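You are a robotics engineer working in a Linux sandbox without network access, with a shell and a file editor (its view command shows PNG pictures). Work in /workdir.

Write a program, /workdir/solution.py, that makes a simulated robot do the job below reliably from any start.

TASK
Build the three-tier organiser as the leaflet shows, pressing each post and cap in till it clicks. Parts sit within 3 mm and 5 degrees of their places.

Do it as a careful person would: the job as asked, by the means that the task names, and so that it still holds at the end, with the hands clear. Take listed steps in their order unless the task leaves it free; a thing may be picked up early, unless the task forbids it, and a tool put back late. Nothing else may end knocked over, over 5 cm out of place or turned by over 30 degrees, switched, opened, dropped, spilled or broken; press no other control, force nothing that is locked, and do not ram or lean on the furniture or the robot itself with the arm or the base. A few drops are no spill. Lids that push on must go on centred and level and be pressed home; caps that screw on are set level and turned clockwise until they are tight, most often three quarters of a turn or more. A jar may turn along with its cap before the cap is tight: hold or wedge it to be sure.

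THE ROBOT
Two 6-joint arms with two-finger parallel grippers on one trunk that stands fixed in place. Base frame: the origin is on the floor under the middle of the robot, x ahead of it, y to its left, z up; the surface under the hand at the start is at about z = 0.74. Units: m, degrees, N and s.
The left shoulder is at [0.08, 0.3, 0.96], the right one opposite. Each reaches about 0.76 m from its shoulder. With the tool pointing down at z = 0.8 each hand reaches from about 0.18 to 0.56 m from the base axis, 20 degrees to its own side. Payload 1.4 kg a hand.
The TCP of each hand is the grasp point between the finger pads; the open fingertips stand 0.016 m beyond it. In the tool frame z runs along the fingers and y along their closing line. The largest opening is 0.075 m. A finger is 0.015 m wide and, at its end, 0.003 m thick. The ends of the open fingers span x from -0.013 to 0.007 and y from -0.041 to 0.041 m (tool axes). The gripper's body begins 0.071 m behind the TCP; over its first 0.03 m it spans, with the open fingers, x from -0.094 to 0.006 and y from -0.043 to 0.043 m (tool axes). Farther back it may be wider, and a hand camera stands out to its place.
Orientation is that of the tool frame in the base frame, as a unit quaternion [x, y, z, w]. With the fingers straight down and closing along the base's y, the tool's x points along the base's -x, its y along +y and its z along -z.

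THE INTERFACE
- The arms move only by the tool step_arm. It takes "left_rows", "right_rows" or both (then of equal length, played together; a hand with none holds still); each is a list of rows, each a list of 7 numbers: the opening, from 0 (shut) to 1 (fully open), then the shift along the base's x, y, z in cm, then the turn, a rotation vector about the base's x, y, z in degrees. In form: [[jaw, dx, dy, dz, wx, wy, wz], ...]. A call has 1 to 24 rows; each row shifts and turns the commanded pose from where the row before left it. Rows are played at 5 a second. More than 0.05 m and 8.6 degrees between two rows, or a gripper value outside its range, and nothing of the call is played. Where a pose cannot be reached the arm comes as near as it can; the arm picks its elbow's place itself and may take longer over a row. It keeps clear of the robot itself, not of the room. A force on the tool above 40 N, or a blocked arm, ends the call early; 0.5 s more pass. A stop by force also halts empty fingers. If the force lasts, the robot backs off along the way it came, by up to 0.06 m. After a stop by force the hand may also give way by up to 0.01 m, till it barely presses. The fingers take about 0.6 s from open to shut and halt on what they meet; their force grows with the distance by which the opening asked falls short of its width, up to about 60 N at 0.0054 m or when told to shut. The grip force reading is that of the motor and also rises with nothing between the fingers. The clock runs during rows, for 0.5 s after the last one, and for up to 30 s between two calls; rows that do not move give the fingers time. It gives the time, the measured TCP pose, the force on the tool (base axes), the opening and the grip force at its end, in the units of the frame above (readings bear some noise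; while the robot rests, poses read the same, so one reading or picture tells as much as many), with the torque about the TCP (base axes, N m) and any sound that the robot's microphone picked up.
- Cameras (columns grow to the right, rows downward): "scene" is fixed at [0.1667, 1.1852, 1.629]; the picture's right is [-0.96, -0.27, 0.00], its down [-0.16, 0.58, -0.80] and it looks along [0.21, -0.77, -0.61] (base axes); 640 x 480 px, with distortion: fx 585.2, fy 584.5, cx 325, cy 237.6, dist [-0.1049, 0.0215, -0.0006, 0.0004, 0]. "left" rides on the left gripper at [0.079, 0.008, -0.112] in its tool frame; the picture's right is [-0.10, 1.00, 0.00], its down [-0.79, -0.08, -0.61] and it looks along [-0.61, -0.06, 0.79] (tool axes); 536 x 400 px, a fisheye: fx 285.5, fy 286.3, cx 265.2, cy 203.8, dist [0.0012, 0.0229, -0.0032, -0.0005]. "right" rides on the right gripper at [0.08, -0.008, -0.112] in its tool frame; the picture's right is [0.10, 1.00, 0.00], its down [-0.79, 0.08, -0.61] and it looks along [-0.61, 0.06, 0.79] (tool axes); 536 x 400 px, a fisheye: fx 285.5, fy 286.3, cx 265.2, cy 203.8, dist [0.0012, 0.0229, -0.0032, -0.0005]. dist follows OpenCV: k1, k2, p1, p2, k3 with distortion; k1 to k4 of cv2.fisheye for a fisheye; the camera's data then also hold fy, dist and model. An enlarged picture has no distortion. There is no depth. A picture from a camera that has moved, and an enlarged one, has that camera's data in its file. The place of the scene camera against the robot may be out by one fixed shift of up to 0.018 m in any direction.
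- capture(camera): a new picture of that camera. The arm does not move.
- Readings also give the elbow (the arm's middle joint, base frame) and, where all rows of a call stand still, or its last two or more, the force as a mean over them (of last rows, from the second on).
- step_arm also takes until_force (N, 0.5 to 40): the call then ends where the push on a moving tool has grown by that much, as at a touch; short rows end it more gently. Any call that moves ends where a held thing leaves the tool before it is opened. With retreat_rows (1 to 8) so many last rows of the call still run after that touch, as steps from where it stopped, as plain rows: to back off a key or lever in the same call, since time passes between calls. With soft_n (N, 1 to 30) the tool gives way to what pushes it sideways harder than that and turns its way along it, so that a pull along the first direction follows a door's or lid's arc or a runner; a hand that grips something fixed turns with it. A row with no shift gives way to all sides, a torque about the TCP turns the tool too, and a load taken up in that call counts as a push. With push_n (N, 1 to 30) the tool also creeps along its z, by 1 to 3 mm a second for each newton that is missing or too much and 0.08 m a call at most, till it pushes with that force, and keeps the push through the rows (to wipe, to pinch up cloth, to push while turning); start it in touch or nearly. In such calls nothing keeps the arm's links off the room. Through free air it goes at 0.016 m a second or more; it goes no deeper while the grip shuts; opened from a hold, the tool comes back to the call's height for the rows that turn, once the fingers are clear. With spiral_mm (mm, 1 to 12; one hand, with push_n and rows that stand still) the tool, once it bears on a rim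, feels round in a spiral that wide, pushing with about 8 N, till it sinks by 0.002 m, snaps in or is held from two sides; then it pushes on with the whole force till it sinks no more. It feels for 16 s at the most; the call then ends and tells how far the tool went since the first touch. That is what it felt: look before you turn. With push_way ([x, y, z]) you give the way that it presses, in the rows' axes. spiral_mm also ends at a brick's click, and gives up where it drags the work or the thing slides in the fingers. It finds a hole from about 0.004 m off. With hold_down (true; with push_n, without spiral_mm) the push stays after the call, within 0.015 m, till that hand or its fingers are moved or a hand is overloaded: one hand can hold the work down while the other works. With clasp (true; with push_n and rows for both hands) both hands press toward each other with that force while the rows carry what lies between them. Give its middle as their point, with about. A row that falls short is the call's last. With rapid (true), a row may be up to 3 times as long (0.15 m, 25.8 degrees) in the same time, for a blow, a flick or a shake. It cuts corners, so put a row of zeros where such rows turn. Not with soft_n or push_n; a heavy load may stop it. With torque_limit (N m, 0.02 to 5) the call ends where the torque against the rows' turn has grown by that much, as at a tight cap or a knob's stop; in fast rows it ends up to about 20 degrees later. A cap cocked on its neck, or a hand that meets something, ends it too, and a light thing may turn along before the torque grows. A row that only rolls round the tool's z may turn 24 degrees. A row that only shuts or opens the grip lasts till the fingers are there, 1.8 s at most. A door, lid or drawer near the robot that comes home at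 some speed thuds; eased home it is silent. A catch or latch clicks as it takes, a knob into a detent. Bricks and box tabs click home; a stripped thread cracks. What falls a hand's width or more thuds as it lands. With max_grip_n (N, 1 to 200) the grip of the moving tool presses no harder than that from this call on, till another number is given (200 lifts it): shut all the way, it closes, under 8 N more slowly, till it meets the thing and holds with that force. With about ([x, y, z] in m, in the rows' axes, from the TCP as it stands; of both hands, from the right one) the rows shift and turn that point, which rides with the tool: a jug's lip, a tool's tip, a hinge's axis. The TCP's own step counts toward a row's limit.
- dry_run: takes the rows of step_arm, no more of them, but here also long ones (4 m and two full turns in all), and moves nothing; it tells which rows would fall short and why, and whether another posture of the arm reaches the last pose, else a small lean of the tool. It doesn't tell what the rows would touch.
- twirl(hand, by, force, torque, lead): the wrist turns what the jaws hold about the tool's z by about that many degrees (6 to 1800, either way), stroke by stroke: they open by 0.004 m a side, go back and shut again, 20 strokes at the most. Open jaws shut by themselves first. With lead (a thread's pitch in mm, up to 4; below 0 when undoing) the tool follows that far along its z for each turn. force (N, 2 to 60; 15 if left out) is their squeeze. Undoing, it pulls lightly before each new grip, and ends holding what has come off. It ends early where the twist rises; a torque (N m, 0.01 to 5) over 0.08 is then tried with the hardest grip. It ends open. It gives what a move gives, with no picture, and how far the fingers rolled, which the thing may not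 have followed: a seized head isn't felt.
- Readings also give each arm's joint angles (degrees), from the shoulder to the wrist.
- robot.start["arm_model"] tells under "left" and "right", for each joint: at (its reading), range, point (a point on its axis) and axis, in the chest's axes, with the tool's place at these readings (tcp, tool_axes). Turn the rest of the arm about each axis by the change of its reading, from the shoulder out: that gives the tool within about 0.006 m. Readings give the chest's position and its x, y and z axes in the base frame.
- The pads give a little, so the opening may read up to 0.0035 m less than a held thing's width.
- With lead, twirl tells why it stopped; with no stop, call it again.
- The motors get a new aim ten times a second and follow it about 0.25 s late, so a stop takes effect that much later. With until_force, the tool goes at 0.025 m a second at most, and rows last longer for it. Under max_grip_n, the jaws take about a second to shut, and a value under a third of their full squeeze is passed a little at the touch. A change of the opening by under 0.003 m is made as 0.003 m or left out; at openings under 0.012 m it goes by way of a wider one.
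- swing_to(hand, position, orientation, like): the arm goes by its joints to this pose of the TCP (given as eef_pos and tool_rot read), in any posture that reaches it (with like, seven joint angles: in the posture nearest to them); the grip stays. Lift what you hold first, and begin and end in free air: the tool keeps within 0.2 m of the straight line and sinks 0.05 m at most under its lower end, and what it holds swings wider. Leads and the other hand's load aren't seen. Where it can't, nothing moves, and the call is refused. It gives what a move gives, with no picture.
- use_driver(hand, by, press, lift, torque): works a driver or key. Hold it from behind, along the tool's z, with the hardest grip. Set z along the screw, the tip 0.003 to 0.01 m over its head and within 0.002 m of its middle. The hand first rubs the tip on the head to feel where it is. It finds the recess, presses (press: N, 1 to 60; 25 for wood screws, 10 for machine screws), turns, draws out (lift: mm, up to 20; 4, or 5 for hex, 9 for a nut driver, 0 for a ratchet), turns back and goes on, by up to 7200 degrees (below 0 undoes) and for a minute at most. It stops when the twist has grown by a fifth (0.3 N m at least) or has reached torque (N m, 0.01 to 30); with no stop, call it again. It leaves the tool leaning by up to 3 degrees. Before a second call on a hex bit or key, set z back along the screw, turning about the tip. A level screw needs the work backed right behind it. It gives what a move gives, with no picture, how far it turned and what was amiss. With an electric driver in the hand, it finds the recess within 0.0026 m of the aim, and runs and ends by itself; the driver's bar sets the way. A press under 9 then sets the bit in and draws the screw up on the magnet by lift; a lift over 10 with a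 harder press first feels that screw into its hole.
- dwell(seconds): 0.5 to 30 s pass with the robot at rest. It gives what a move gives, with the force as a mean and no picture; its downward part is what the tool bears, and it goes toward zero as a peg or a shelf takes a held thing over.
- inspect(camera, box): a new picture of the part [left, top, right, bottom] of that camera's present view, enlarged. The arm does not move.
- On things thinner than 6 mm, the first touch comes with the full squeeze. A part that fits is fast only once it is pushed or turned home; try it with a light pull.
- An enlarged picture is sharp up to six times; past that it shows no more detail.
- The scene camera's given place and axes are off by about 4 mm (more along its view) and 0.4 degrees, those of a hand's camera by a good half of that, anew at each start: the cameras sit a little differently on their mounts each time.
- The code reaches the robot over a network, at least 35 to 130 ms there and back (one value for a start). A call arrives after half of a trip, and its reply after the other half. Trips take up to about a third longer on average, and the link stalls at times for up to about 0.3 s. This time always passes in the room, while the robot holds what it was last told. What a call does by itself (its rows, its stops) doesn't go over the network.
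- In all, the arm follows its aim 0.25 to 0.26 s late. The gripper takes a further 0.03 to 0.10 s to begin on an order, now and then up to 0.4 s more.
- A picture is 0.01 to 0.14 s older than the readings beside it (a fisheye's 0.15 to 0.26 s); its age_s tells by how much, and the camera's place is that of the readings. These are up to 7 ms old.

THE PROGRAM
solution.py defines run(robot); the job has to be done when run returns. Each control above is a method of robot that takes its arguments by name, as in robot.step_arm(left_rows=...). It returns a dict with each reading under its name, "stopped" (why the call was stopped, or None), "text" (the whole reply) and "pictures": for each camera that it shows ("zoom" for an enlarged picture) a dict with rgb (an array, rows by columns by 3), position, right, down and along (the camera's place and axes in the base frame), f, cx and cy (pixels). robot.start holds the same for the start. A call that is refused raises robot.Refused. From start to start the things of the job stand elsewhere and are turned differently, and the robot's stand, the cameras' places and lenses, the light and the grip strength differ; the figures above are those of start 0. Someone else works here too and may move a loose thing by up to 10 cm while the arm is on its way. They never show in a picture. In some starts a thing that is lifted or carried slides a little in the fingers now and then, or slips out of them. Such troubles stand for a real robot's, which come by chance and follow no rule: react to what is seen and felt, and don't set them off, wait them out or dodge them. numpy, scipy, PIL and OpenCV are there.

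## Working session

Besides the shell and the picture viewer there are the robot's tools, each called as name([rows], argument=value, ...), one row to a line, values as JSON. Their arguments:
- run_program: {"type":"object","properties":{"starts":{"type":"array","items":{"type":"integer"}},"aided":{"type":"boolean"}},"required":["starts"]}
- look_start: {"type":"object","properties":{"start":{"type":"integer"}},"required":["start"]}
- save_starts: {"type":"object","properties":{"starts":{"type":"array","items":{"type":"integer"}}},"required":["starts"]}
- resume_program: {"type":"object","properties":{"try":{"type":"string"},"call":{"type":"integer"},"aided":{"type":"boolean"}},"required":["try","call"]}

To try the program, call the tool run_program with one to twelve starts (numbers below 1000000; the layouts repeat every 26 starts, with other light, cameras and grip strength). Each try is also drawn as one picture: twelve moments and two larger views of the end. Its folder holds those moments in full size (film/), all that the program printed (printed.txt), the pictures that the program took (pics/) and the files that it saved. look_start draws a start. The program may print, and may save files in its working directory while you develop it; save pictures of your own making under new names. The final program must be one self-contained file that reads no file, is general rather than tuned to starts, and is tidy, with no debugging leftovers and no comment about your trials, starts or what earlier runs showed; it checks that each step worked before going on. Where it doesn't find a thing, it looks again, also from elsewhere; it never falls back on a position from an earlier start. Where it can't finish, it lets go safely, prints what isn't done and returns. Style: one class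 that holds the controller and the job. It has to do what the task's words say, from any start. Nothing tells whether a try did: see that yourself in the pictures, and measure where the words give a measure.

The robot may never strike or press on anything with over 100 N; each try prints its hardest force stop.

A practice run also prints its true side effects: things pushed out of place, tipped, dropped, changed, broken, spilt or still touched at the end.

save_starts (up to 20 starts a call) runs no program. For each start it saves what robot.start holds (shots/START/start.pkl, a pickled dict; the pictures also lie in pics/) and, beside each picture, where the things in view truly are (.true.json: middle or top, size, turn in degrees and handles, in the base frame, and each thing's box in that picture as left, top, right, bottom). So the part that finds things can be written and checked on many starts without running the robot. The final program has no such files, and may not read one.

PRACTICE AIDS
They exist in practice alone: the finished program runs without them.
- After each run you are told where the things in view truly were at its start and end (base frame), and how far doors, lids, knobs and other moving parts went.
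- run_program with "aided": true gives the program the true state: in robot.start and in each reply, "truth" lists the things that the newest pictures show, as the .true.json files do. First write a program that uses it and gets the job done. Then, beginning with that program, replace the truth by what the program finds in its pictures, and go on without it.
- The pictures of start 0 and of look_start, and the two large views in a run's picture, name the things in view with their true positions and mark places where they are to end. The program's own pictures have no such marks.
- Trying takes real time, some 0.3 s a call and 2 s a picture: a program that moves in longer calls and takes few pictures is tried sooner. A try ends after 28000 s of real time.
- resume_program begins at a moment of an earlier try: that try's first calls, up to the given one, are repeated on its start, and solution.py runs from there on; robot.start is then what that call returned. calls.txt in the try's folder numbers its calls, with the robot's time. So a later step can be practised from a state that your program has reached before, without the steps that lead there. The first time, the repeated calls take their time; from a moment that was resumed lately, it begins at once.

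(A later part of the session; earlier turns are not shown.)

```bash
cd /workdir && sed -n 150,225p src/b_shapes.py; cat src/d_calib.py src/e_world.py
```

```text
    shape = Shape()
    shape.add_turned([(0, 0), (0, 0.0045), (0.002, PEG_RADIUS), (CAP_PEG, PEG_RADIUS), (CAP_PEG, KNOB_RADIUS),
                      (0.022, KNOB_RADIUS), (CAP_LENGTH, 0.0085), (CAP_LENGTH, 0)])
    return shape


def tray_shape(feet):
    """A tray, with its origin in the middle of its underside."""
    shape = Shape()
    for socket in SOCKETS:
        shape.add_turned([(0, 0), (0, KNOB_RADIUS), (TRAY_HEIGHT, KNOB_RADIUS), (TRAY_HEIGHT, 0)], socket)
        shape.cylinders[-1, 3] -= MOUTH_DEPTH
        shape.add_ring(socket + TRAY_HEIGHT * Z, MOUTH, (0, 1), (-0.7, 0.7), 24, 0.5)
        shape.add_ring(socket + (TRAY_HEIGHT - MOUTH_DEPTH) * Z, BORE, (-0.7, 0.7), (-1, 0), 24, 1.5)
        if feet:
            shape.cylinders = np.vstack([shape.cylinders, [*socket[:2], -FOOT, 0, 0.0105]])
    shape.add_box([-WALLS[0], -WALLS[1], 0], [WALLS[0], WALLS[1], FLOOR])
    for out, along, reach, half in ((X, Y, WALLS[0], WALLS[1]), (Y, X, WALLS[1], WALLS[0])):
        for out in (out, -out):
            a, b = out * reach - along * (half - 0.012), out * reach + along * (half - 0.012)
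            corners = np.array([a - out * WALL / 2, b + out * WALL / 2 + WALL_HEIGHT * Z])
            shape.add_box(corners.min(0), corners.max(0))
            for face, z, normal in ((out, WALL_HEIGHT, Z), (-out, WALL_HEIGHT, Z), (out, 0, -Z)):
                shift = face * WALL / 2 + z * Z
                shape.add_line(a + shift, b + shift, face, normal, 0.6)
    for i in range(-4, 5):
        for j in range(-2, 3):
            if abs(i) + abs(j) < 6:
                shape.add_ring(np.array([GRID[0] * i, GRID[1] * j, FLOOR]), PERFORATION, (0, 1), (-1, 0), 10)
    return shape


def holder_shape():
    """A post holder, with its origin in the middle of its underside."""
    shape = Shape()
    half = HOLDER_SIZE / 2
    shape.add_box([-half[0], -half[1], 0], [half[0], half[1], HOLDER_SIZE[2]])
    for out, along in ((X, Y), (-X, Y), (Y, X), (-Y, X)):
        for z, normal, weight in ((HOLDER_SIZE[2], Z, 0.6), (0, -Z, 0.2)):
            middle = out * half + z * Z
            shape.add_line(middle - along * half, middle + along * half, out, normal, weight)
    for hole in HOLDER_HOLES:
        shape.add_ring(hole, HOLDER_HOLE, (0, 1), (-1, 0), 24, 1.5)
    return shape


def chest_shape():
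    """The robot's chest and shoulders, in the base frame."""
    shape = Shape()
    shape.add_box([-0.15, -0.47, 0.6], [0.17, 0.47, 0.88])
    for hand in HANDS:
        shape.add_turned([(-0.1, 0), (-0.1, 0.07), (0.15, 0.07), (0.15, 0)], arm_base(hand))
    return shape


CHEST = chest_shape()
SHAPES = {"cream": tray_shape(True), "green": tray_shape(False), "blue": tray_shape(False),
          "long": post_shape(POST_LENGTH["long"]), "short": post_shape(POST_LENGTH["short"]),
          "cap": cap_shape(), "holder": holder_shape()}


# ---------------------------------------------------------------- shape of the gripper, in the tool frame

FULL_OPENING, FINGERTIP = 0.075, 0.016
GRIPPER_OUTLINE = ((0.007, FINGERTIP), (-0.005, FINGERTIP), (-0.097, -0.058), (0.098, -0.11))
BULGES = np.array([[0.087, 0, -0.12, 0.024], [-0.044, 0, -0.168, 0.045], [-0.06, 0, -0.08, 0.045], [0, 0, 0, 0.02]])


def finger_section(z):
    """A finger's far x, and how far its inner and outer face stand out from the opening, at tool z."""
    return (np.interp(z, [-0.058, -0.048, -0.033, FINGERTIP], [-0.097, -0.070, -0.048, -0.005]),
            np.interp(z, [-0.07, FINGERTIP], [0.003, 0.0]),
            np.interp(z, [-0.06, -0.012, FINGERTIP], [0.027, 0.0085, 0.003]))


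@lru_cache(16)


# ---------------------------------------------------------------- where the hands truly are

TRAYS = ("cream", "green", "blue")
PLAY = np.array([0.17, 0.03, 0.01, 0.02, 0.07, 0.04])


def tray_on_table(kind, x, y, yaw):
    return frame(spin(Z, yaw), (x, y, TABLE + (FOOT if kind == "cream" else 0.0)))


class Calibration:
    """Kalman filter over each arm's errors and the places of the trays that rest on the table.

    An arm has joint offsets (6), sag under the hand's weight (6), and a shift and turn of its base (6)
    and of its camera (6); a tray has x, y and yaw.
    """

    ARM_MEAN = np.r_[0.0, -0.45, 0.8, 0.0, 0.0, 0.0, 0.0, 1.9, 0.8, 3.8, 5.6, 0.0,
                     0.0, 0.0, -0.0026, 0.0, -0.017, 0.0, -0.002, [0.0] * 5]
    ARM_SIGMA = np.r_[0.7, 1.0, 1.0, 2.5, 2.0, 3.0, 0.0, 1.0, 1.0, 2.0, 3.0, 2.0,
                      [0.005] * 3, [0.006] * 3, [0.003] * 3, [0.005] * 3]

    def __init__(self, mounts):
        self.mounts = mounts
        self.finger_shift = {hand: np.zeros(3) for hand in HANDS}
        self.slots = {"left": np.arange(24), "right": np.arange(24, 48)}
        self.slots.update({kind: np.arange(48, 51) + 3 * i for i, kind in enumerate(TRAYS)})
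        self.state = np.r_[self.ARM_MEAN, self.ARM_MEAN, np.zeros(9)]
        self.covariance = np.diag(np.r_[self.ARM_SIGMA, self.ARM_SIGMA, np.ones(9)] ** 2)

    def errors(self, hand, values=None):
        e = self.state[self.slots[hand]] if values is None else values
        base = frame(None, arm_base(hand))
        return e[:6], e[6:12], nudged(base, e[12:18]) @ inverse(base), nudged(np.eye(4), e[18:])

    @staticmethod
    def load(hand, q):
        """The lever of the hand's weight about each joint."""
        poses, places, axes = arm_chain(hand, q)
        centre = poses[:, :3, 3] + poses[:, :3, :3] @ [-0.04, 0.0, -0.1]
        return (np.cross(centre[:, None] - places, -Z) * axes).sum(2)

    def flange(self, hand, q, values=None):
        offsets, sag, base, mount = self.errors(hand, values)
        return base @ arm_chain(hand, q + offsets + sag * self.load(hand, q))[0] @ mount

    def links(self, hand, q):
        """The elbow, the forearm's end, the wrist's hub and the way that its motor stands out."""
        offsets, sag, base, _ = self.errors(hand)
        _, places, axes = arm_chain(hand, q + offsets + sag * self.load(hand, q))
        return (*(apply(base, places[:, i]) for i in (2, 3, 4)), SIDE[hand] * axes[:, 4])

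    def camera(self, hand, q, values=None):
        return self.flange(hand, q, values)[0] @ self.mounts[hand]

    def camera_in_tool(self, hand):
        return shifted(self.mounts[hand], -self.finger_shift[hand])

    def tools(self, hand, q):
        return self.flange(hand, q) @ frame(None, self.finger_shift[hand])

    def solve(self, hand, poses):
        """Joint readings at which the tool truly has these poses."""
        offsets, sag, base, mount = self.errors(hand)
        q = arm_solve(hand, inverse(base) @ poses @ inverse(mount @ frame(None, self.finger_shift[hand])))
        return q - offsets - sag * self.load(hand, q - offsets)

    def tray(self, kind):
        return tray_on_table(kind, *self.state[self.slots[kind]])

    def place_tray(self, kind, pose):
        slot = self.slots[kind]
        self.state[slot] = pose[0, 3], pose[1, 3], yaw_of(pose)
        self.covariance[slot, :] = self.covariance[:, slot] = 0.0
        self.loosen_tray(kind, 0.05, 15.0)

    def loosen_tray(self, kind, shift, degrees):
        slot = self.slots[kind]
        self.covariance[slot, slot] += np.array([shift, shift, degrees]) ** 2

    def loosen_arm(self, hand, share):
        slot = self.slots[hand]
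        self.covariance[slot, slot] += (share * self.ARM_SIGMA) ** 2

    def observe(self, hand, q, kind, fit, gate=30.0):
        """Takes in a tray's pose in a hand's camera, unless it is too far from what was expected."""
        slot = np.r_[self.slots[hand], self.slots[kind]]

        def miss(values):
            expected = inverse(self.camera(hand, q, values[:24])) @ tray_on_table(kind, *values[24:])
            return change_between(fit.pose, expected)

        noise = np.linalg.inv(fit.information + spread(0.02, 10)) + np.linalg.inv(spread(0.0007, 0.2))
        state = self.state.copy()
        for _ in range(3):
            here = miss(state[slot])
            slope = np.column_stack([miss(state[slot] + step) - here for step in 1e-5 * np.eye(27)]) * 1e5
            shared = self.covariance[:, slot] @ slope.T
            weight = np.linalg.inv(slope @ shared[slot] + noise)
            surprise = -here - slope @ (self.state - state)[slot]
            state = self.state + shared @ weight @ surprise
        if surprise @ weight @ surprise > gate:
            return False
        self.state = state
        self.covariance = self.covariance - shared @ weight @ shared.T
        self.loosen_arm(hand, 0.015)
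        return True


# ---------------------------------------------------------------- things on the table

NAMES = {"cream": "cream tray", "green": "green tray", "blue": "blue tray", "long": "long post",
         "short": "short post", "cap": "cap"}
LENGTH = {"cap": CAP_LENGTH, **POST_LENGTH}
FOOTPRINT = {"holder": (0.28, 0.056), "cap": (0.023, 0.023), "long": (0.106, 0.019), "short": (0.081, 0.019),
             **{kind: (0.185, 0.119) for kind in TRAYS}}


class Thing:
    """A rigid thing and its place in the base frame."""

    def __init__(self, kind, pose):
        self.kind, self.pose, self.shape = kind, pose, SHAPES[kind]
        self.sighting, self.doubtful, self.vetted = None, False, False

    @property
    def middle(self):
        return apply(self.pose, LENGTH.get(self.kind, TRAY_HEIGHT) / 2 * Z)

    @property
    def attitude(self):
        up = self.pose[2, 2]
        return "upright" if up > 0.8 else "inverted" if up < -0.8 else "propped" if up > 0.25 else "lying"

    @property
    def heading(self):
        return yaw_of(self.pose if self.attitude in ("upright", "inverted") else self.pose @ frame(spin(Y, -90)))

    def come_to_rest(self):
        """Takes the pose that the part falls into when it is let go over the table."""
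        self.pose = resting_pose(self.kind, self.attitude, *self.middle[:2], self.heading)

    def other_poses(self):
        """Poses of a post or cap that could be mistaken for its present one."""
        if self.kind == "cap":
            return [cap.pose for cap in likenesses("cap", *self.middle[:2], self.heading)]
        return [self.pose @ frame(spin(Y, 180), LENGTH[self.kind] * Z)]


def resting_pose(kind, attitude, x, y, yaw, floor=TABLE):
    """A part at rest with its middle over (x, y). A lying one points its top towards yaw, and so does
    a cap that is propped on its peg and the rim of its knob."""
    if kind in TRAYS:
        return tray_on_table(kind, x, y, yaw)
    if kind == "holder" or attitude == "upright":
        return frame(spin(Z, yaw), (x, y, floor))
    if attitude == "inverted":
        return frame(spin(Z, yaw) @ spin(Y, 180), (x, y, floor + LENGTH[kind]))
    slope, height = {"cap": (0.0, KNOB_RADIUS), "short": (1.4, 0.0102), "long": (1.0, 0.0102)}[kind]
    if kind == "cap" and attitude == "propped":
        slope, height = 28.4, 0.0107
    rotation = spin(Z, yaw) @ spin(Y, 90 - slope)
    return frame(rotation, np.array([x, y, floor + height]) - rotation @ Z * LENGTH[kind] / 2)


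def likenesses(kind, x, y, yaw):
    """The resting parts that a cap-like or post-like patch may turn out to be."""
    if kind == "cap":
        options = [("cap", "upright", 0), ("cap", "inverted", 0)]
        options += [("cap", attitude, yaw + heading) for attitude in ("lying", "propped") for heading in range(0, 360, 45)]
    else:
        options = [(post, "lying", yaw + flip) for post in POST_LENGTH for flip in (0, 180)]
    return [Thing(name, resting_pose(name, attitude, x, y, heading)) for name, attitude, heading in options]


def site_gap(site, points):
    """How far points are, seen from above, from a tray at the building site."""
    local = np.abs(apply(inverse(site), points)[:, :2]) - SOCKETS[0, :2] - KNOB_RADIUS
    return np.linalg.norm(np.maximum(local, 0), axis=1)


def resting_prior(pose, shift, yaw, height=0.002, tilt=0.7):
    """Information about a resting thing's pose: freer across the table than up from it."""
    axes = np.kron(np.eye(2), pose[:3, :3])
    return axes.T @ spread([shift, shift, height], [tilt, tilt, yaw]) @ axes


def held_prior(pose, shift, degrees):
    """Information about a held thing's pose, for standard deviations along and about the tool's axes."""
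    rotation = pose[:3, :3]
    axes = np.block([[rotation, np.cross(np.eye(3), pose[:3, 3]) @ rotation], [np.zeros((3, 3)), rotation]])
    return axes.T @ spread(shift, degrees) @ axes


def silhouette(view, shape, pose, grow=0.0):
    """The pixels that a shape covers, for its pose in the camera's frame."""
    mask = np.zeros((view.height, view.width), np.uint8)
    angles = np.linspace(0, 2 * math.pi, 16, endpoint=False)
    ring = np.column_stack([np.cos(angles), np.sin(angles), 0 * angles])
    hulls = [np.vstack([[x, y, z0 - grow] + (r0 + grow) * ring, [x, y, z1 + grow] + (r1 + grow) * ring])
             for x, y, z0, r0, z1, r1 in shape.flanks]
    for box in shape.boxes:
        axes = [np.linspace(a - grow, b + grow, 2 + int((b - a) / 0.03)) for a, b in zip(box[:3], box[3:])]
        hulls.append(np.stack(np.meshgrid(*axes), -1).reshape(-1, 3))
    for hull in hulls:
        points = apply(pose, hull)
        points = points[points[:, 2] > 0.01]
        if len(points) > 2:
            pixels = np.clip(view.project(points), -3000, 3000)
            cv2.fillConvexPoly(mask, cv2.convexHull(np.round(pixels * 8).astype(np.int32)), 1, shift=3)
    return mask > 0


def colour_maps(view, table):
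    """How much each pixel looks like each kind of thing (0 to 1), judged against the table's pixels."""
    tone = cv2.GaussianBlur(np.log(view.rgb + 8.0), (0, 0), 0.8)
    tone -= np.median(tone[table], axis=0)
    green, blue, light = tone[..., 1] - tone[..., 0], tone[..., 2] - tone[..., 1], tone[..., 1]

    def ramp(value, low, high):
        return np.clip((value - low) / (high - low), 0, 1)

    pale = ramp(green, 0.34, 0.26) * ramp(light, -0.4, -0.2)
    maps = {"green": ramp(green, 0.22, 0.36) * ramp(blue, 0.2, 0.1),
            "blue": ramp(green, 0.22, 0.36) * ramp(blue, 0.18, 0.3),
            "holder": ramp(blue, -0.04, -0.12) * ramp(green, 0.09, 0.05) * ramp(light, -0.2, 0.1),
            "white": ramp(blue, 0.1, 0.16) * ramp(green, 0.04, 0.09) * pale,
            "cream": ramp(green / 0.1 + light / 0.45, 0.7, 1.4) * ramp(blue, -0.17, -0.1) * pale}
    maps["bare"] = ramp(np.abs(green), 0.07, 0.04) * ramp(np.abs(blue), 0.1, 0.06) * (1 - maps["cream"])
    return maps


class Chart:
    """A map of the table seen from above; rows run along x."""

    CELL = 0.003
    CORNER = np.array([0.12, -0.84])
    SIZE = (290, 540)

    @classmethod
    def points(cls, height):
        x, y = np.meshgrid(*(c + cls.CELL * np.arange(n) for c, n in zip(cls.CORNER, cls.SIZE)), indexing="ij")
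        return np.stack([x, y, np.full(cls.SIZE, height)], -1)

    @classmethod
    def cells(cls, points):
        index = np.round((points[..., :2] - cls.CORNER) / cls.CELL).astype(int)
        return np.clip(index[..., 0], 0, cls.SIZE[0] - 1), np.clip(index[..., 1], 0, cls.SIZE[1] - 1)

    def __init__(self, view, camera, height):
        points = apply(inverse(camera), self.points(height).reshape(-1, 3))
        pixels = view.project(points)
        steep = np.linalg.norm(points, axis=1) < 2.6 * (camera[2, 3] - height)
        self.seen = (view.shows(pixels, 4) & (points[:, 2] > 0.02) & steep).reshape(self.SIZE)
        self.pixels = pixels.reshape(*self.SIZE, 2).astype(np.float32)

    def draw(self, image):
        return cv2.remap(np.float32(image), self.pixels, None, cv2.INTER_LINEAR) * self.seen

    def matches(self, layer, kind, least, most, spacing):
        """Places (score, x, y, yaw) where the layer holds a patch of the thing's footprint and little around it."""
        length, width = FOOTPRINT[kind]
        rim = 0.009 if kind in LENGTH else 0.021
        half = int((math.hypot(length, width) / 2 + rim) / self.CELL) + 2
        x, y = np.mgrid[-half:half + 1, -half:half + 1] * self.CELL
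        signed = np.float32(2 * layer - self.seen)
        best, heading = np.full(self.SIZE, -1.0, np.float32), np.zeros(self.SIZE)
        for yaw in (0,) if kind == "cap" else range(0, 180, 10 if kind in TRAYS else 6):
            c, s = math.cos(math.radians(yaw)), math.sin(math.radians(yaw))
            out = (np.hypot(x, y) - width / 2 if kind == "cap" else
                   np.maximum(np.abs(c * x + s * y) - length / 2, np.abs(c * y - s * x) - width / 2))
            inside, around = out < 0, (out > 0.005) & (out < 0.005 + rim)
            score = cv2.filter2D(signed, -1, np.float32(inside / inside.sum() - around / around.sum()) / 2,
                                 borderType=cv2.BORDER_CONSTANT)
            heading[score > best] = yaw
            best = np.maximum(best, score)
        found = []
        while len(found) < most and best.max() > least:
            i, j = np.unravel_index(best.argmax(), self.SIZE)
            found.append((float(best[i, j]), *(self.CORNER + self.CELL * np.array([i, j])), heading[i, j]))
            cv2.circle(best, (int(j), int(i)), int(spacing / self.CELL), -1.0, -1)
        return found


TRAY_CHANGES = np.stack(np.meshgrid(*[np.linspace(-0.016, 0.016, 21)] * 2, np.linspace(-0.004, 0.004, 5), 0, 0,
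                                    np.radians(np.linspace(-3, 3, 9))), -1).reshape(-1, 6)


def fit_tray(view, kind, start, prior, reach, others=(), shape=None):
    """Fits a tray. Its parallel edges and rows of holes can trap a fit, so other beginnings are tried too."""
    tint = None if shape else TINTS[kind]
    shape = shape or SHAPES[kind]

    def refitted(best, poses, reach):
        fits = [Fit(view, shape, pose, prior, reach, tint, others, start) for pose in poses]
        return max([best] + fits, key=lambda fit: fit.score + 0.02 * (fit is best))

    best = Fit(view, shape, start, prior, reach, tint, others)
    for _ in range(2 if reach > 0.005 else 0):
        if best.score < 0.6:
            best = refitted(best, [best.pose @ frame(None, (i * GRID[0], j * GRID[1], 0))
                                   for i in (-1, 0, 1) for j in (-1, 0, 1) if i or j], 0.005)
    if best.score < 0.7:
        best = refitted(best, view.placings(shape, start, TRAY_CHANGES, others, 4), 0.003)
    return best
```

```bash
cd /workdir && cat src/ee_grasps.py src/f_control.py
```

```text
# ---------------------------------------------------------------- ways to take a part

class Grasp:
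    """A pose of the tool in a part's frame; only a firm grasp is good enough to build with.
    The tool may stand off to one side, so that the closing fingers draw the part that far towards it."""

    def __init__(self, pose, width, opening, cost, firm=True, draw=0.0):
        self.pose, self.draw = pose @ frame(None, draw * Y), draw
        self.width, self.opening, self.cost, self.firm = width, opening, cost, firm


class Move:
    """One hand takes a part by a grasp and sets it down; pick and place are the tool's poses."""

    def __init__(self, hand, part, grasp, pick, place, cost, building=False):
        self.hand, self.part, self.grasp, self.pick, self.place = hand, part, grasp, pick, place
        self.cost, self.building = cost, building


def leaning(lean, point, way, bite):
    """The tool over a point, leaning in the x-z plane, with its fingertips that far past the point along a way."""
    rotation = spin(Y, 180 + lean)
    tips = np.array([[0.007, 0, FINGERTIP], [-0.005, 0, FINGERTIP]]) @ rotation.T
    depth = ((tips @ way).max() - bite) / (rotation[:, 2] @ way)
    return frame(rotation, np.asarray(point) - depth * rotation[:, 2])


FIRM_PRESS = 27.0
POST_BITES = ((0.011, 0.034, 0.0), (0.007, 0.034, 0.3), (0.007, 0.027, 0.8), (0.005, 0.027, 1.5),
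              (0.003, 0.027, 3.0), (0.004, 0.023, 4.0))


def post_grasps(kind):
    """With a positive lean the post's top points to the camera's side, where its collar is clear of the fingers.
    Further grasps take a post askew by its end, to fetch it from the edge of the arm's reach, or by a peg,
    to draw it away from something that it lies against."""
    below_collar = POST_LENGTH[kind] - TOP_PEG - COLLAR
    grasps = []
    for lean in (35, 42, 48, 54, 60, 68, 78, 90, 105, 120, 130, -52, -60, -68, -78, -90, -105, -120, -128):
        across = -np.sign(lean) * X
        heights = [below_collar - 0.016 if 0 < lean < 80 else PEG + 0.022]
        heights += [PEG + 0.009, below_collar - 0.009] if abs(lean) in (90, 68, 105) else []
        for height, (bite, opening, extra) in itertools.product(heights, POST_BITES):
            cost = extra + min(((abs(lean) - 52) / 15) ** 2, 1.3) + (lean < 0) + 0.5 * (height != heights[0])
            grasps.append(Grasp(leaning(lean, height * Z, across, bite), 2 * BODY_RADIUS, opening, cost,
                                bite > 0.006 and abs(lean) < 70 and height == heights[0]))
    for lean, swing in itertools.product((38, 45, -135, -142), (0, -14, 14, -28, 28)):
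        end = frame(spin(X, swing), (below_collar - 0.006 if lean > 0 else PEG + 0.007) * Z)
        grasps.append(Grasp(end @ leaning(lean, 0 * Z, -np.sign(lean) * X, 0.006), 0.022 + abs(swing) / 4000, 0.038,
                            3.0 + abs(swing) / 7, False))
    for lean, draw in itertools.product((90, 105, 120, -60, -75, -90), (-0.004, 0.004)):
        peg = (0.005 if lean > 0 else POST_LENGTH[kind] - 0.004) * Z
        grasps.append(Grasp(leaning(lean, peg, -np.sign(lean) * X, 0.004), 2 * PEG_RADIUS, 0.021, 4.0, False, draw))
    return grasps


def cap_grasps():
    grasps = []
    middle = (CAP_PEG + 0.006) * Z
    for lean in (0, 12, 24, 34, 42, 50, 58, 90, 132, 137, 150, 180, -12, -24, -34, -44, -54, -90, -145, -150):
        steep = abs(abs(lean) - 90) > 42
        way = -Z * np.sign(90 - abs(lean)) if steep else -np.sign(lean) * X
        pose = leaning(lean, middle, way, 0.005 if abs(lean) < 48 else 0.007)
        grasps += [Grasp(pose, 2 * KNOB_RADIUS, opening, (lean / 40) ** 2 / 2 + extra, abs(lean) < 60)
                   for opening, extra in ((0.038, 0.0), (0.029, 1.5))]
    return grasps


def tray_grasps():
    """Grasps of a wall, one finger inside the tray; and of a socket from outside, to fetch a tray from afar."""
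    grasps = []
    for yaw, wall, spots in ((0, WALLS[1] * Y, (0, 0.02, 0.04, 0.058)), (90, WALLS[0] * X, (0, 0.012, 0.025))):
        for spot in {*spots, *(-s for s in spots)}:
            for flip in (0, 180):
                for lean in (0, 12, 24, 34, 42, 50, -12, -24):
                    floor = FLOOR + (0.006 if abs(lean) < 30 else 0.009)
                    pose = leaning(lean, [spot, 0, WALL_HEIGHT - 0.006], -Z, WALL_HEIGHT - 0.006 - floor)
                    cost = (lean / 35) ** 2 + abs(spot) * 15 + (0.4 if yaw else 0.0)
                    grasps.append(Grasp(frame(spin(Z, yaw + flip), wall) @ pose, WALL, 0.022, cost))
    for socket, inward in zip(SOCKETS[:2], (-135, -45)):
        for swing, lean in itertools.product((0, -12, 12), (-41, -46, -51)):
            pose = frame(spin(Z, inward + swing), socket) @ leaning(lean, 0.017 * Z, X, 0.005 if swing else 0.0065)
            grasps.append(Grasp(pose, 2 * KNOB_RADIUS, 0.036, 2.5 + abs(swing) / 15, False))
    return grasps


GRASPS = {"cap": cap_grasps(), **{kind: post_grasps(kind) for kind in POST_LENGTH},
          **dict.fromkeys(TRAYS, tray_grasps())}


def symmetries(kind):
    """The turns about its axis that leave a part as it was."""
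    angles = np.radians([0, 180] if kind in TRAYS else np.arange(0, 360, 9))
    return frames(spins(Z, angles), np.zeros(3))


def outlooks(kind, tools, middle):
    """For tool poses that hold a part on its seat, those from which the camera sees the seat past the part."""
    closing = tools[:, :3, 1]
    inward = unit(((middle - tools[:, :3, 3]) * closing).sum(1)[:, None] * closing * [1, 1, 0])
    return frames(tools[:, :3, :3], tools[:, :3, 3] + 0.039 * Z + (0.07 * inward if kind in TRAYS else 0.0))


def strain(q):
    """How awkward postures are; those at the joints' limits are ruled out."""
    room = joint_room(q)
    cost = (np.maximum(12 - room, 0) / 8) ** 2 + ((q[:, 4] - 90) / 70) ** 2 + (q[:, 5] / 200) ** 2
    return np.where(room > 1, cost + (np.maximum(60 - q[:, 2], 0) / 35) ** 2, np.inf)


def pressing_cost(hand, q):
    """How far the commands that press a part home from some postures would lead out of the arm's range."""
    pressed = q + wind_up(hand, q, -FIRM_PRESS * Z)
    poses = arm_chain(hand, pressed)[0]
    gaps = [CHEST.gap(poses[:, :3, :3] @ ball[:3] + poses[:, :3, 3]) - ball[3] for ball in BULGES]
    return np.maximum(-joint_room(pressed), 0) + (np.minimum(np.min(gaps, 0), 0) / 0.008) ** 2


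# ---------------------------------------------------------------- the controller and the job

TIER = {kind: TRAY_HEIGHT + length - PEG - TOP_PEG for kind, length in POST_LENGTH.items()}
SEAT_HEIGHT = {"long": TRAY_HEIGHT - PEG, "green": TIER["long"], "short": TIER["long"] + TRAY_HEIGHT - PEG,
               "blue": TIER["long"] + TIER["short"], "cap": TIER["long"] + TIER["short"] + TRAY_HEIGHT - CAP_PEG}
RESOLUTION = np.array([0.03, 0.04, 0.04, 0.08, 0.08, 0.15])
PRESSES = (9.0, 13.0, 17.0, 21.0, 25.0, 29.0, 33.0)
HOVER, SITE_MARGIN, TRAY_RANGE = 0.05, 0.055, 0.63
PARKED = np.array([-45.0, 0.0, 100.0, 78.0, 90.0, -60.0])
OUTLOOKS = np.array([[0, 0, 100, 55, 90, 0], [10, 35, 50, 65, 90, -75], [25, 30, 55, 65, 90, 60],
                     [45, 10, 90, 60, 90, 10], [50, 10, 90, 80, 80, 70], [0, -5, 108, 74, 90, 20],
                     [-25, 25, 70, 60, 90, 40], [-30, 5, 100, 65, 90, -20], PARKED], float)
ARCHES = ((0, 0), (5, 0), (10, 0), (16, 0), (16, 10), (24, 0), (28, 18), (35, 5), (0, -14), (10, -20))
SPOTS = np.array([(x, y, TABLE) for x in np.arange(0.2, 0.84, 0.03) for y in np.arange(-0.72, 0.721, 0.03)])
SLIDES = [(0 * X, 0)] + [(0.006 * way, 0) for way in (X, -X, Z, -Z)] + [(0 * X, degrees) for degrees in (-12, 12)]
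AIMS = (0 * X, 0 * X, 0.002 * X, -0.002 * X, 0.002 * Y, -0.002 * Y)
TIPPED = frame(None, CAP_LENGTH * Z) @ frame(spin(Y, 12), -0.0005 * X) @ frame(None, -CAP_LENGTH * Z)
PATIENCE = 14


class Friction:
    """The leads (degrees) at which an arm's joints begin to move: a middle that drifts with the posture,
    and half a band to either side. A small Kalman filter for each joint keeps track of both."""

    NOISE = np.array([0.09, 0.22, 0.28, 0.25, 0.16, 0.16])

    def __init__(self):
        self.state = np.column_stack([np.zeros(6), DEAD_BAND])
        self.covariance = np.array([np.diag([0.4 ** 2, (0.25 * band) ** 2]) for band in DEAD_BAND])

    def lead(self, way):
        return self.state[:, 0] + way * self.state[:, 1]

    def learn(self, way, moved, lag):
        travel = min(np.abs(moved) @ JOINT_LEVERS, 0.2)
        self.covariance += self.NOISE[:, None, None] ** 2 * np.diag([0.04 + 5 * travel, 0.005 + 0.3 * travel])
        way = np.where((way == 0) & (np.abs(moved) > 0.12), np.sign(moved), way)
        slid = moved * way > 0.05
        surprise = lag + way * ~slid * self.NOISE / 2 - self.lead(way)
        for j in np.nonzero(slid | (surprise * way > 0))[0]:
            slope = np.array([1.0, way[j]])
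            shared = self.covariance[j] @ slope
            gain = shared / (slope @ shared + self.NOISE[j] ** 2)
            self.state[j] += gain * surprise[j]
            self.covariance[j] -= np.outer(gain, shared)
        self.state[:, 1] = np.clip(self.state[:, 1], 0.4 * DEAD_BAND, 2 * DEAD_BAND)


class Trouble(Exception):
    """A step did not work."""


class Organiser:
    """Drives both arms and builds the organiser."""

    def __init__(self, robot):
        self.robot = robot
        self.reading = dict(robot.start)
        self.command = {hand: self.read_pose(hand) for hand in HANDS}
        self.opening = {hand: self.reading[hand + "_opening"] for hand in HANDS}
        self.friction = {hand: Friction() for hand in HANDS}
        self.play = {hand: np.zeros(6) for hand in HANDS}
        self.lens = {hand: View(self.picture(hand)) for hand in HANDS}
        self.calibration = Calibration({hand: inverse(self.command[hand]) @ self.lens[hand].pose for hand in HANDS})
        self.sightings = {hand: 0 for hand in HANDS}
        self.things, self.held = [], {hand: None for hand in HANDS}
        self.base, self.crown, self.site, self.built = None, SHAPES["cream"], None, []
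        self.white, self.bare = np.zeros(Chart.SIZE), np.zeros(Chart.SIZE)
        self.clutter = np.ones(Chart.SIZE)
        self.ground, self.last_seen, self.setbacks = [], [], []
        self.grip = {hand: None for hand in HANDS}
        self.clicks, self.slack = 0, 0.0
        self.random = np.random.default_rng(0)

    # ------------------------------------------------------------ readings

    def read_pose(self, hand):
        return frame(Rotation.from_quat(self.reading[hand + "_tool_rot"]).as_matrix(),
                     self.reading[hand + "_eef_pos"])

    def read_joints(self, hand):
        """The motors' angles, refined by the more finely given tool position."""
        q = np.delete(self.reading[hand + "_joint angles"], 2)
        place, slope = arm_slope(hand, q)
        return q + slope[:3].T @ np.linalg.solve(slope[:3] @ slope[:3].T + 0.005 ** 2 * np.eye(3),
                                                 self.reading[hand + "_eef_pos"] - place)

    def joints(self, hand):
        """The links' angles, which trail the motors' by the gears' play."""
        return self.read_joints(hand) - self.play[hand]

    def lag(self, hand):
        """How far each joint's command is ahead of its motor."""
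        return arm_solve(hand, self.command[hand])[0] - self.read_joints(hand)

    def tool(self, hand):
        return self.calibration.tools(hand, self.joints(hand))[0]

    def camera(self, hand):
        return self.calibration.camera(hand, self.joints(hand))

    # ------------------------------------------------------------ motion

    def call(self, control, **arguments):
        try:
            return getattr(self.robot, control)(**arguments)
        except self.robot.Refused as refusal:
            raise Trouble(f"{control} was refused: {refusal}") from refusal

    def move(self, hand, control, /, **arguments):
        before = self.read_joints(hand)
        self.reading.update(self.call(control, **arguments))
        self.clicks += self.reading["text"].count("snap") + self.reading["text"].count("click")
        self.play[hand] = np.clip(self.play[hand] + self.read_joints(hand) - before, -PLAY, PLAY)
        remark(self)

    def relax(self, hand):
        """Commands the pose that the arm has, so that the command is known again."""
        self.command[hand] = self.read_pose(hand)
        with contextlib.suppress(Trouble):
            self.move(hand, "swing_to", hand=hand, position=self.reading[hand + "_eef_pos"],
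                      orientation=self.reading[hand + "_tool_rot"], like=self.reading[hand + "_joint angles"])

    def send(self, hand, rows):
        """Plays rows; where the arm cannot follow them, it is left at rest."""
        for first in range(0, len(rows), 24):
            self.move(hand, "step_arm", **{hand + "_rows": rows[first:first + 24]})
            hindrance = self.reading["stopped"] or "out of reach" in self.reading["text"] and "out of reach"
            if hindrance:
                self.move(hand, "step_arm", **{hand + "_rows": [[rows[0][0], 0, 0, 0, 0, 0, 0]] * 2})
                self.relax(hand)
                if np.any(np.array(rows)[:, 1:]):
                    raise Trouble(f"the {hand} arm was held up ({hindrance})")

    def drive(self, hand, path, rest=0):
        """Commands a list of joint vectors, one row each."""
        jaw = float(np.clip(self.opening[hand] / FULL_OPENING, 0, 1))
        rows, here = [], self.command[hand]
        for pose in arm_chain(hand, np.clip(path, LOW - [0, 0, 10, 0, 0, 0], HIGH))[0]:
            distance, angle = apart(here, pose)
            count = int(max(distance / 0.048, angle / 8.4)) + 1
            step = np.r_[(pose[:3, 3] - here[:3, 3]) * 100, np.degrees(turn_of(pose[:3, :3] @ here[:3, :3].T))]
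            rows += [[jaw, *(step / count).tolist()]] * count
            here = pose
        self.command[hand] = here
        self.send(hand, rows + [[jaw, 0, 0, 0, 0, 0, 0]] * rest)

    def follow(self, hand, path, touching=False, rest=0):
        """Takes the links through joint vectors, with each command leading by the joint's friction."""
        friction, motors = self.friction[hand], self.read_joints(hand)
        here, way, commands = self.joints(hand), np.zeros(6), []
        for q in np.reshape(path, (-1, 6)):
            moving = np.abs(q - here) > RESOLUTION
            here, way = np.where(moving, q, here), np.where(moving, np.sign(q - here), way)
            commands.append(here + friction.lead(way) + np.where(way == 0, self.play[hand], way * PLAY))
        self.drive(hand, commands, rest)
        if not touching:
            friction.learn(way, self.read_joints(hand) - motors, self.lag(hand))

    def line(self, hand, goal, step):
        """Joint vectors that take the tool straight to a goal."""
        start = self.tool(hand)
        distance, angle = apart(start, goal)
        count = int(max(distance / step, angle / 4.0)) + 1
        path = self.calibration.solve(hand, np.array([blend(start, goal, (i + 1) / count) for i in range(count)]))
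        if joint_room(path).min() < -6:
            raise Trouble(f"the {hand} arm cannot follow that line")
        return path

    def glide(self, hand, goal, step=0.008, touching=False):
        self.follow(hand, self.line(hand, goal, step), touching, rest=1)

    def nudge(self, hand, goal, point, touching=False):
        """A small step that brings a point riding with the tool to its goal. Each joint that moves adds
        some error, so joints stay still where the others can do their work."""
        q = self.joints(hand)
        _, slope = arm_slope(hand, q, point)
        weighted = slope / np.array([0.0006, 0.0006, 0.0016, 0.012, 0.012, 0.02])[:, None]
        wanted = weighted @ (self.line(hand, goal, 1.0)[-1] - q)
        scatter = (weighted ** 2).sum(0) * (0.6 * Friction.NOISE) ** 2
        options = []
        for moving in itertools.product((False, True), repeat=6):
            columns = weighted * moving
            step = np.linalg.solve(columns.T @ columns + 0.05 * np.eye(6), columns.T @ wanted)
            options.append((((columns @ step - wanted) ** 2).sum() + scatter @ moving + 1e3 * (not any(moving)), step))
        self.follow(hand, q + min(options, key=lambda option: option[0])[1], touching, rest=1)

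    def creep(self, hand, goal, step, point=(0.0, 0.0, 0.0)):
        """Moves the tool up or down to a goal, correcting it after every step."""
        height = (apply(self.tool(hand), point) - apply(goal, point))[2]
        for left in np.linspace(height, 0, int(abs(height) / step) + 2)[1:]:
            self.nudge(hand, shifted(goal, left * Z), point)

    def settle(self, hand, goal, point=(0.0, 0.0, 0.0), across=0.001, along=0.002, tries=7):
        """Corrects the tool until a point that rides with it is at its goal; returns how far it is off."""
        for attempt in range(tries + 1):
            tool = self.tool(hand)
            miss = apply(tool, point) - apply(goal, point)
            near = np.linalg.norm(miss[:2]) < across * (1 + 0.1 * attempt) and abs(miss[2]) < along
            if attempt == tries or near and apart(tool, goal)[1] < 1.5:
                return miss
            if np.linalg.norm(miss) > 0.01:
                self.glide(hand, goal)
            else:
                self.nudge(hand, goal, point)

    def lean_on(self, hand, anchor, force, point):
        """Makes a point of the tool, which rests on something at some joint angles, press with a force."""
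        start, goal = arm_solve(hand, self.command[hand])[0], anchor + wind_up(hand, anchor, force, point)[0]
        count = int(np.abs(goal - start) @ JOINT_LEVERS / 0.015) + 1
        self.drive(hand, np.linspace(start, goal, count + 1)[1:], rest=1)

    def ease(self, hand, point):
        """Takes the push off the tool."""
        for force in (2.0, 0.0):
            self.lean_on(hand, self.read_joints(hand), -force * Z, point)

    def set_opening(self, hand, opening):
        self.opening[hand] = opening
        self.send(hand, [[opening / FULL_OPENING, 0, 0, 0, 0, 0, 0]] * 3)
        return self.reading[hand + "_opening"]
```

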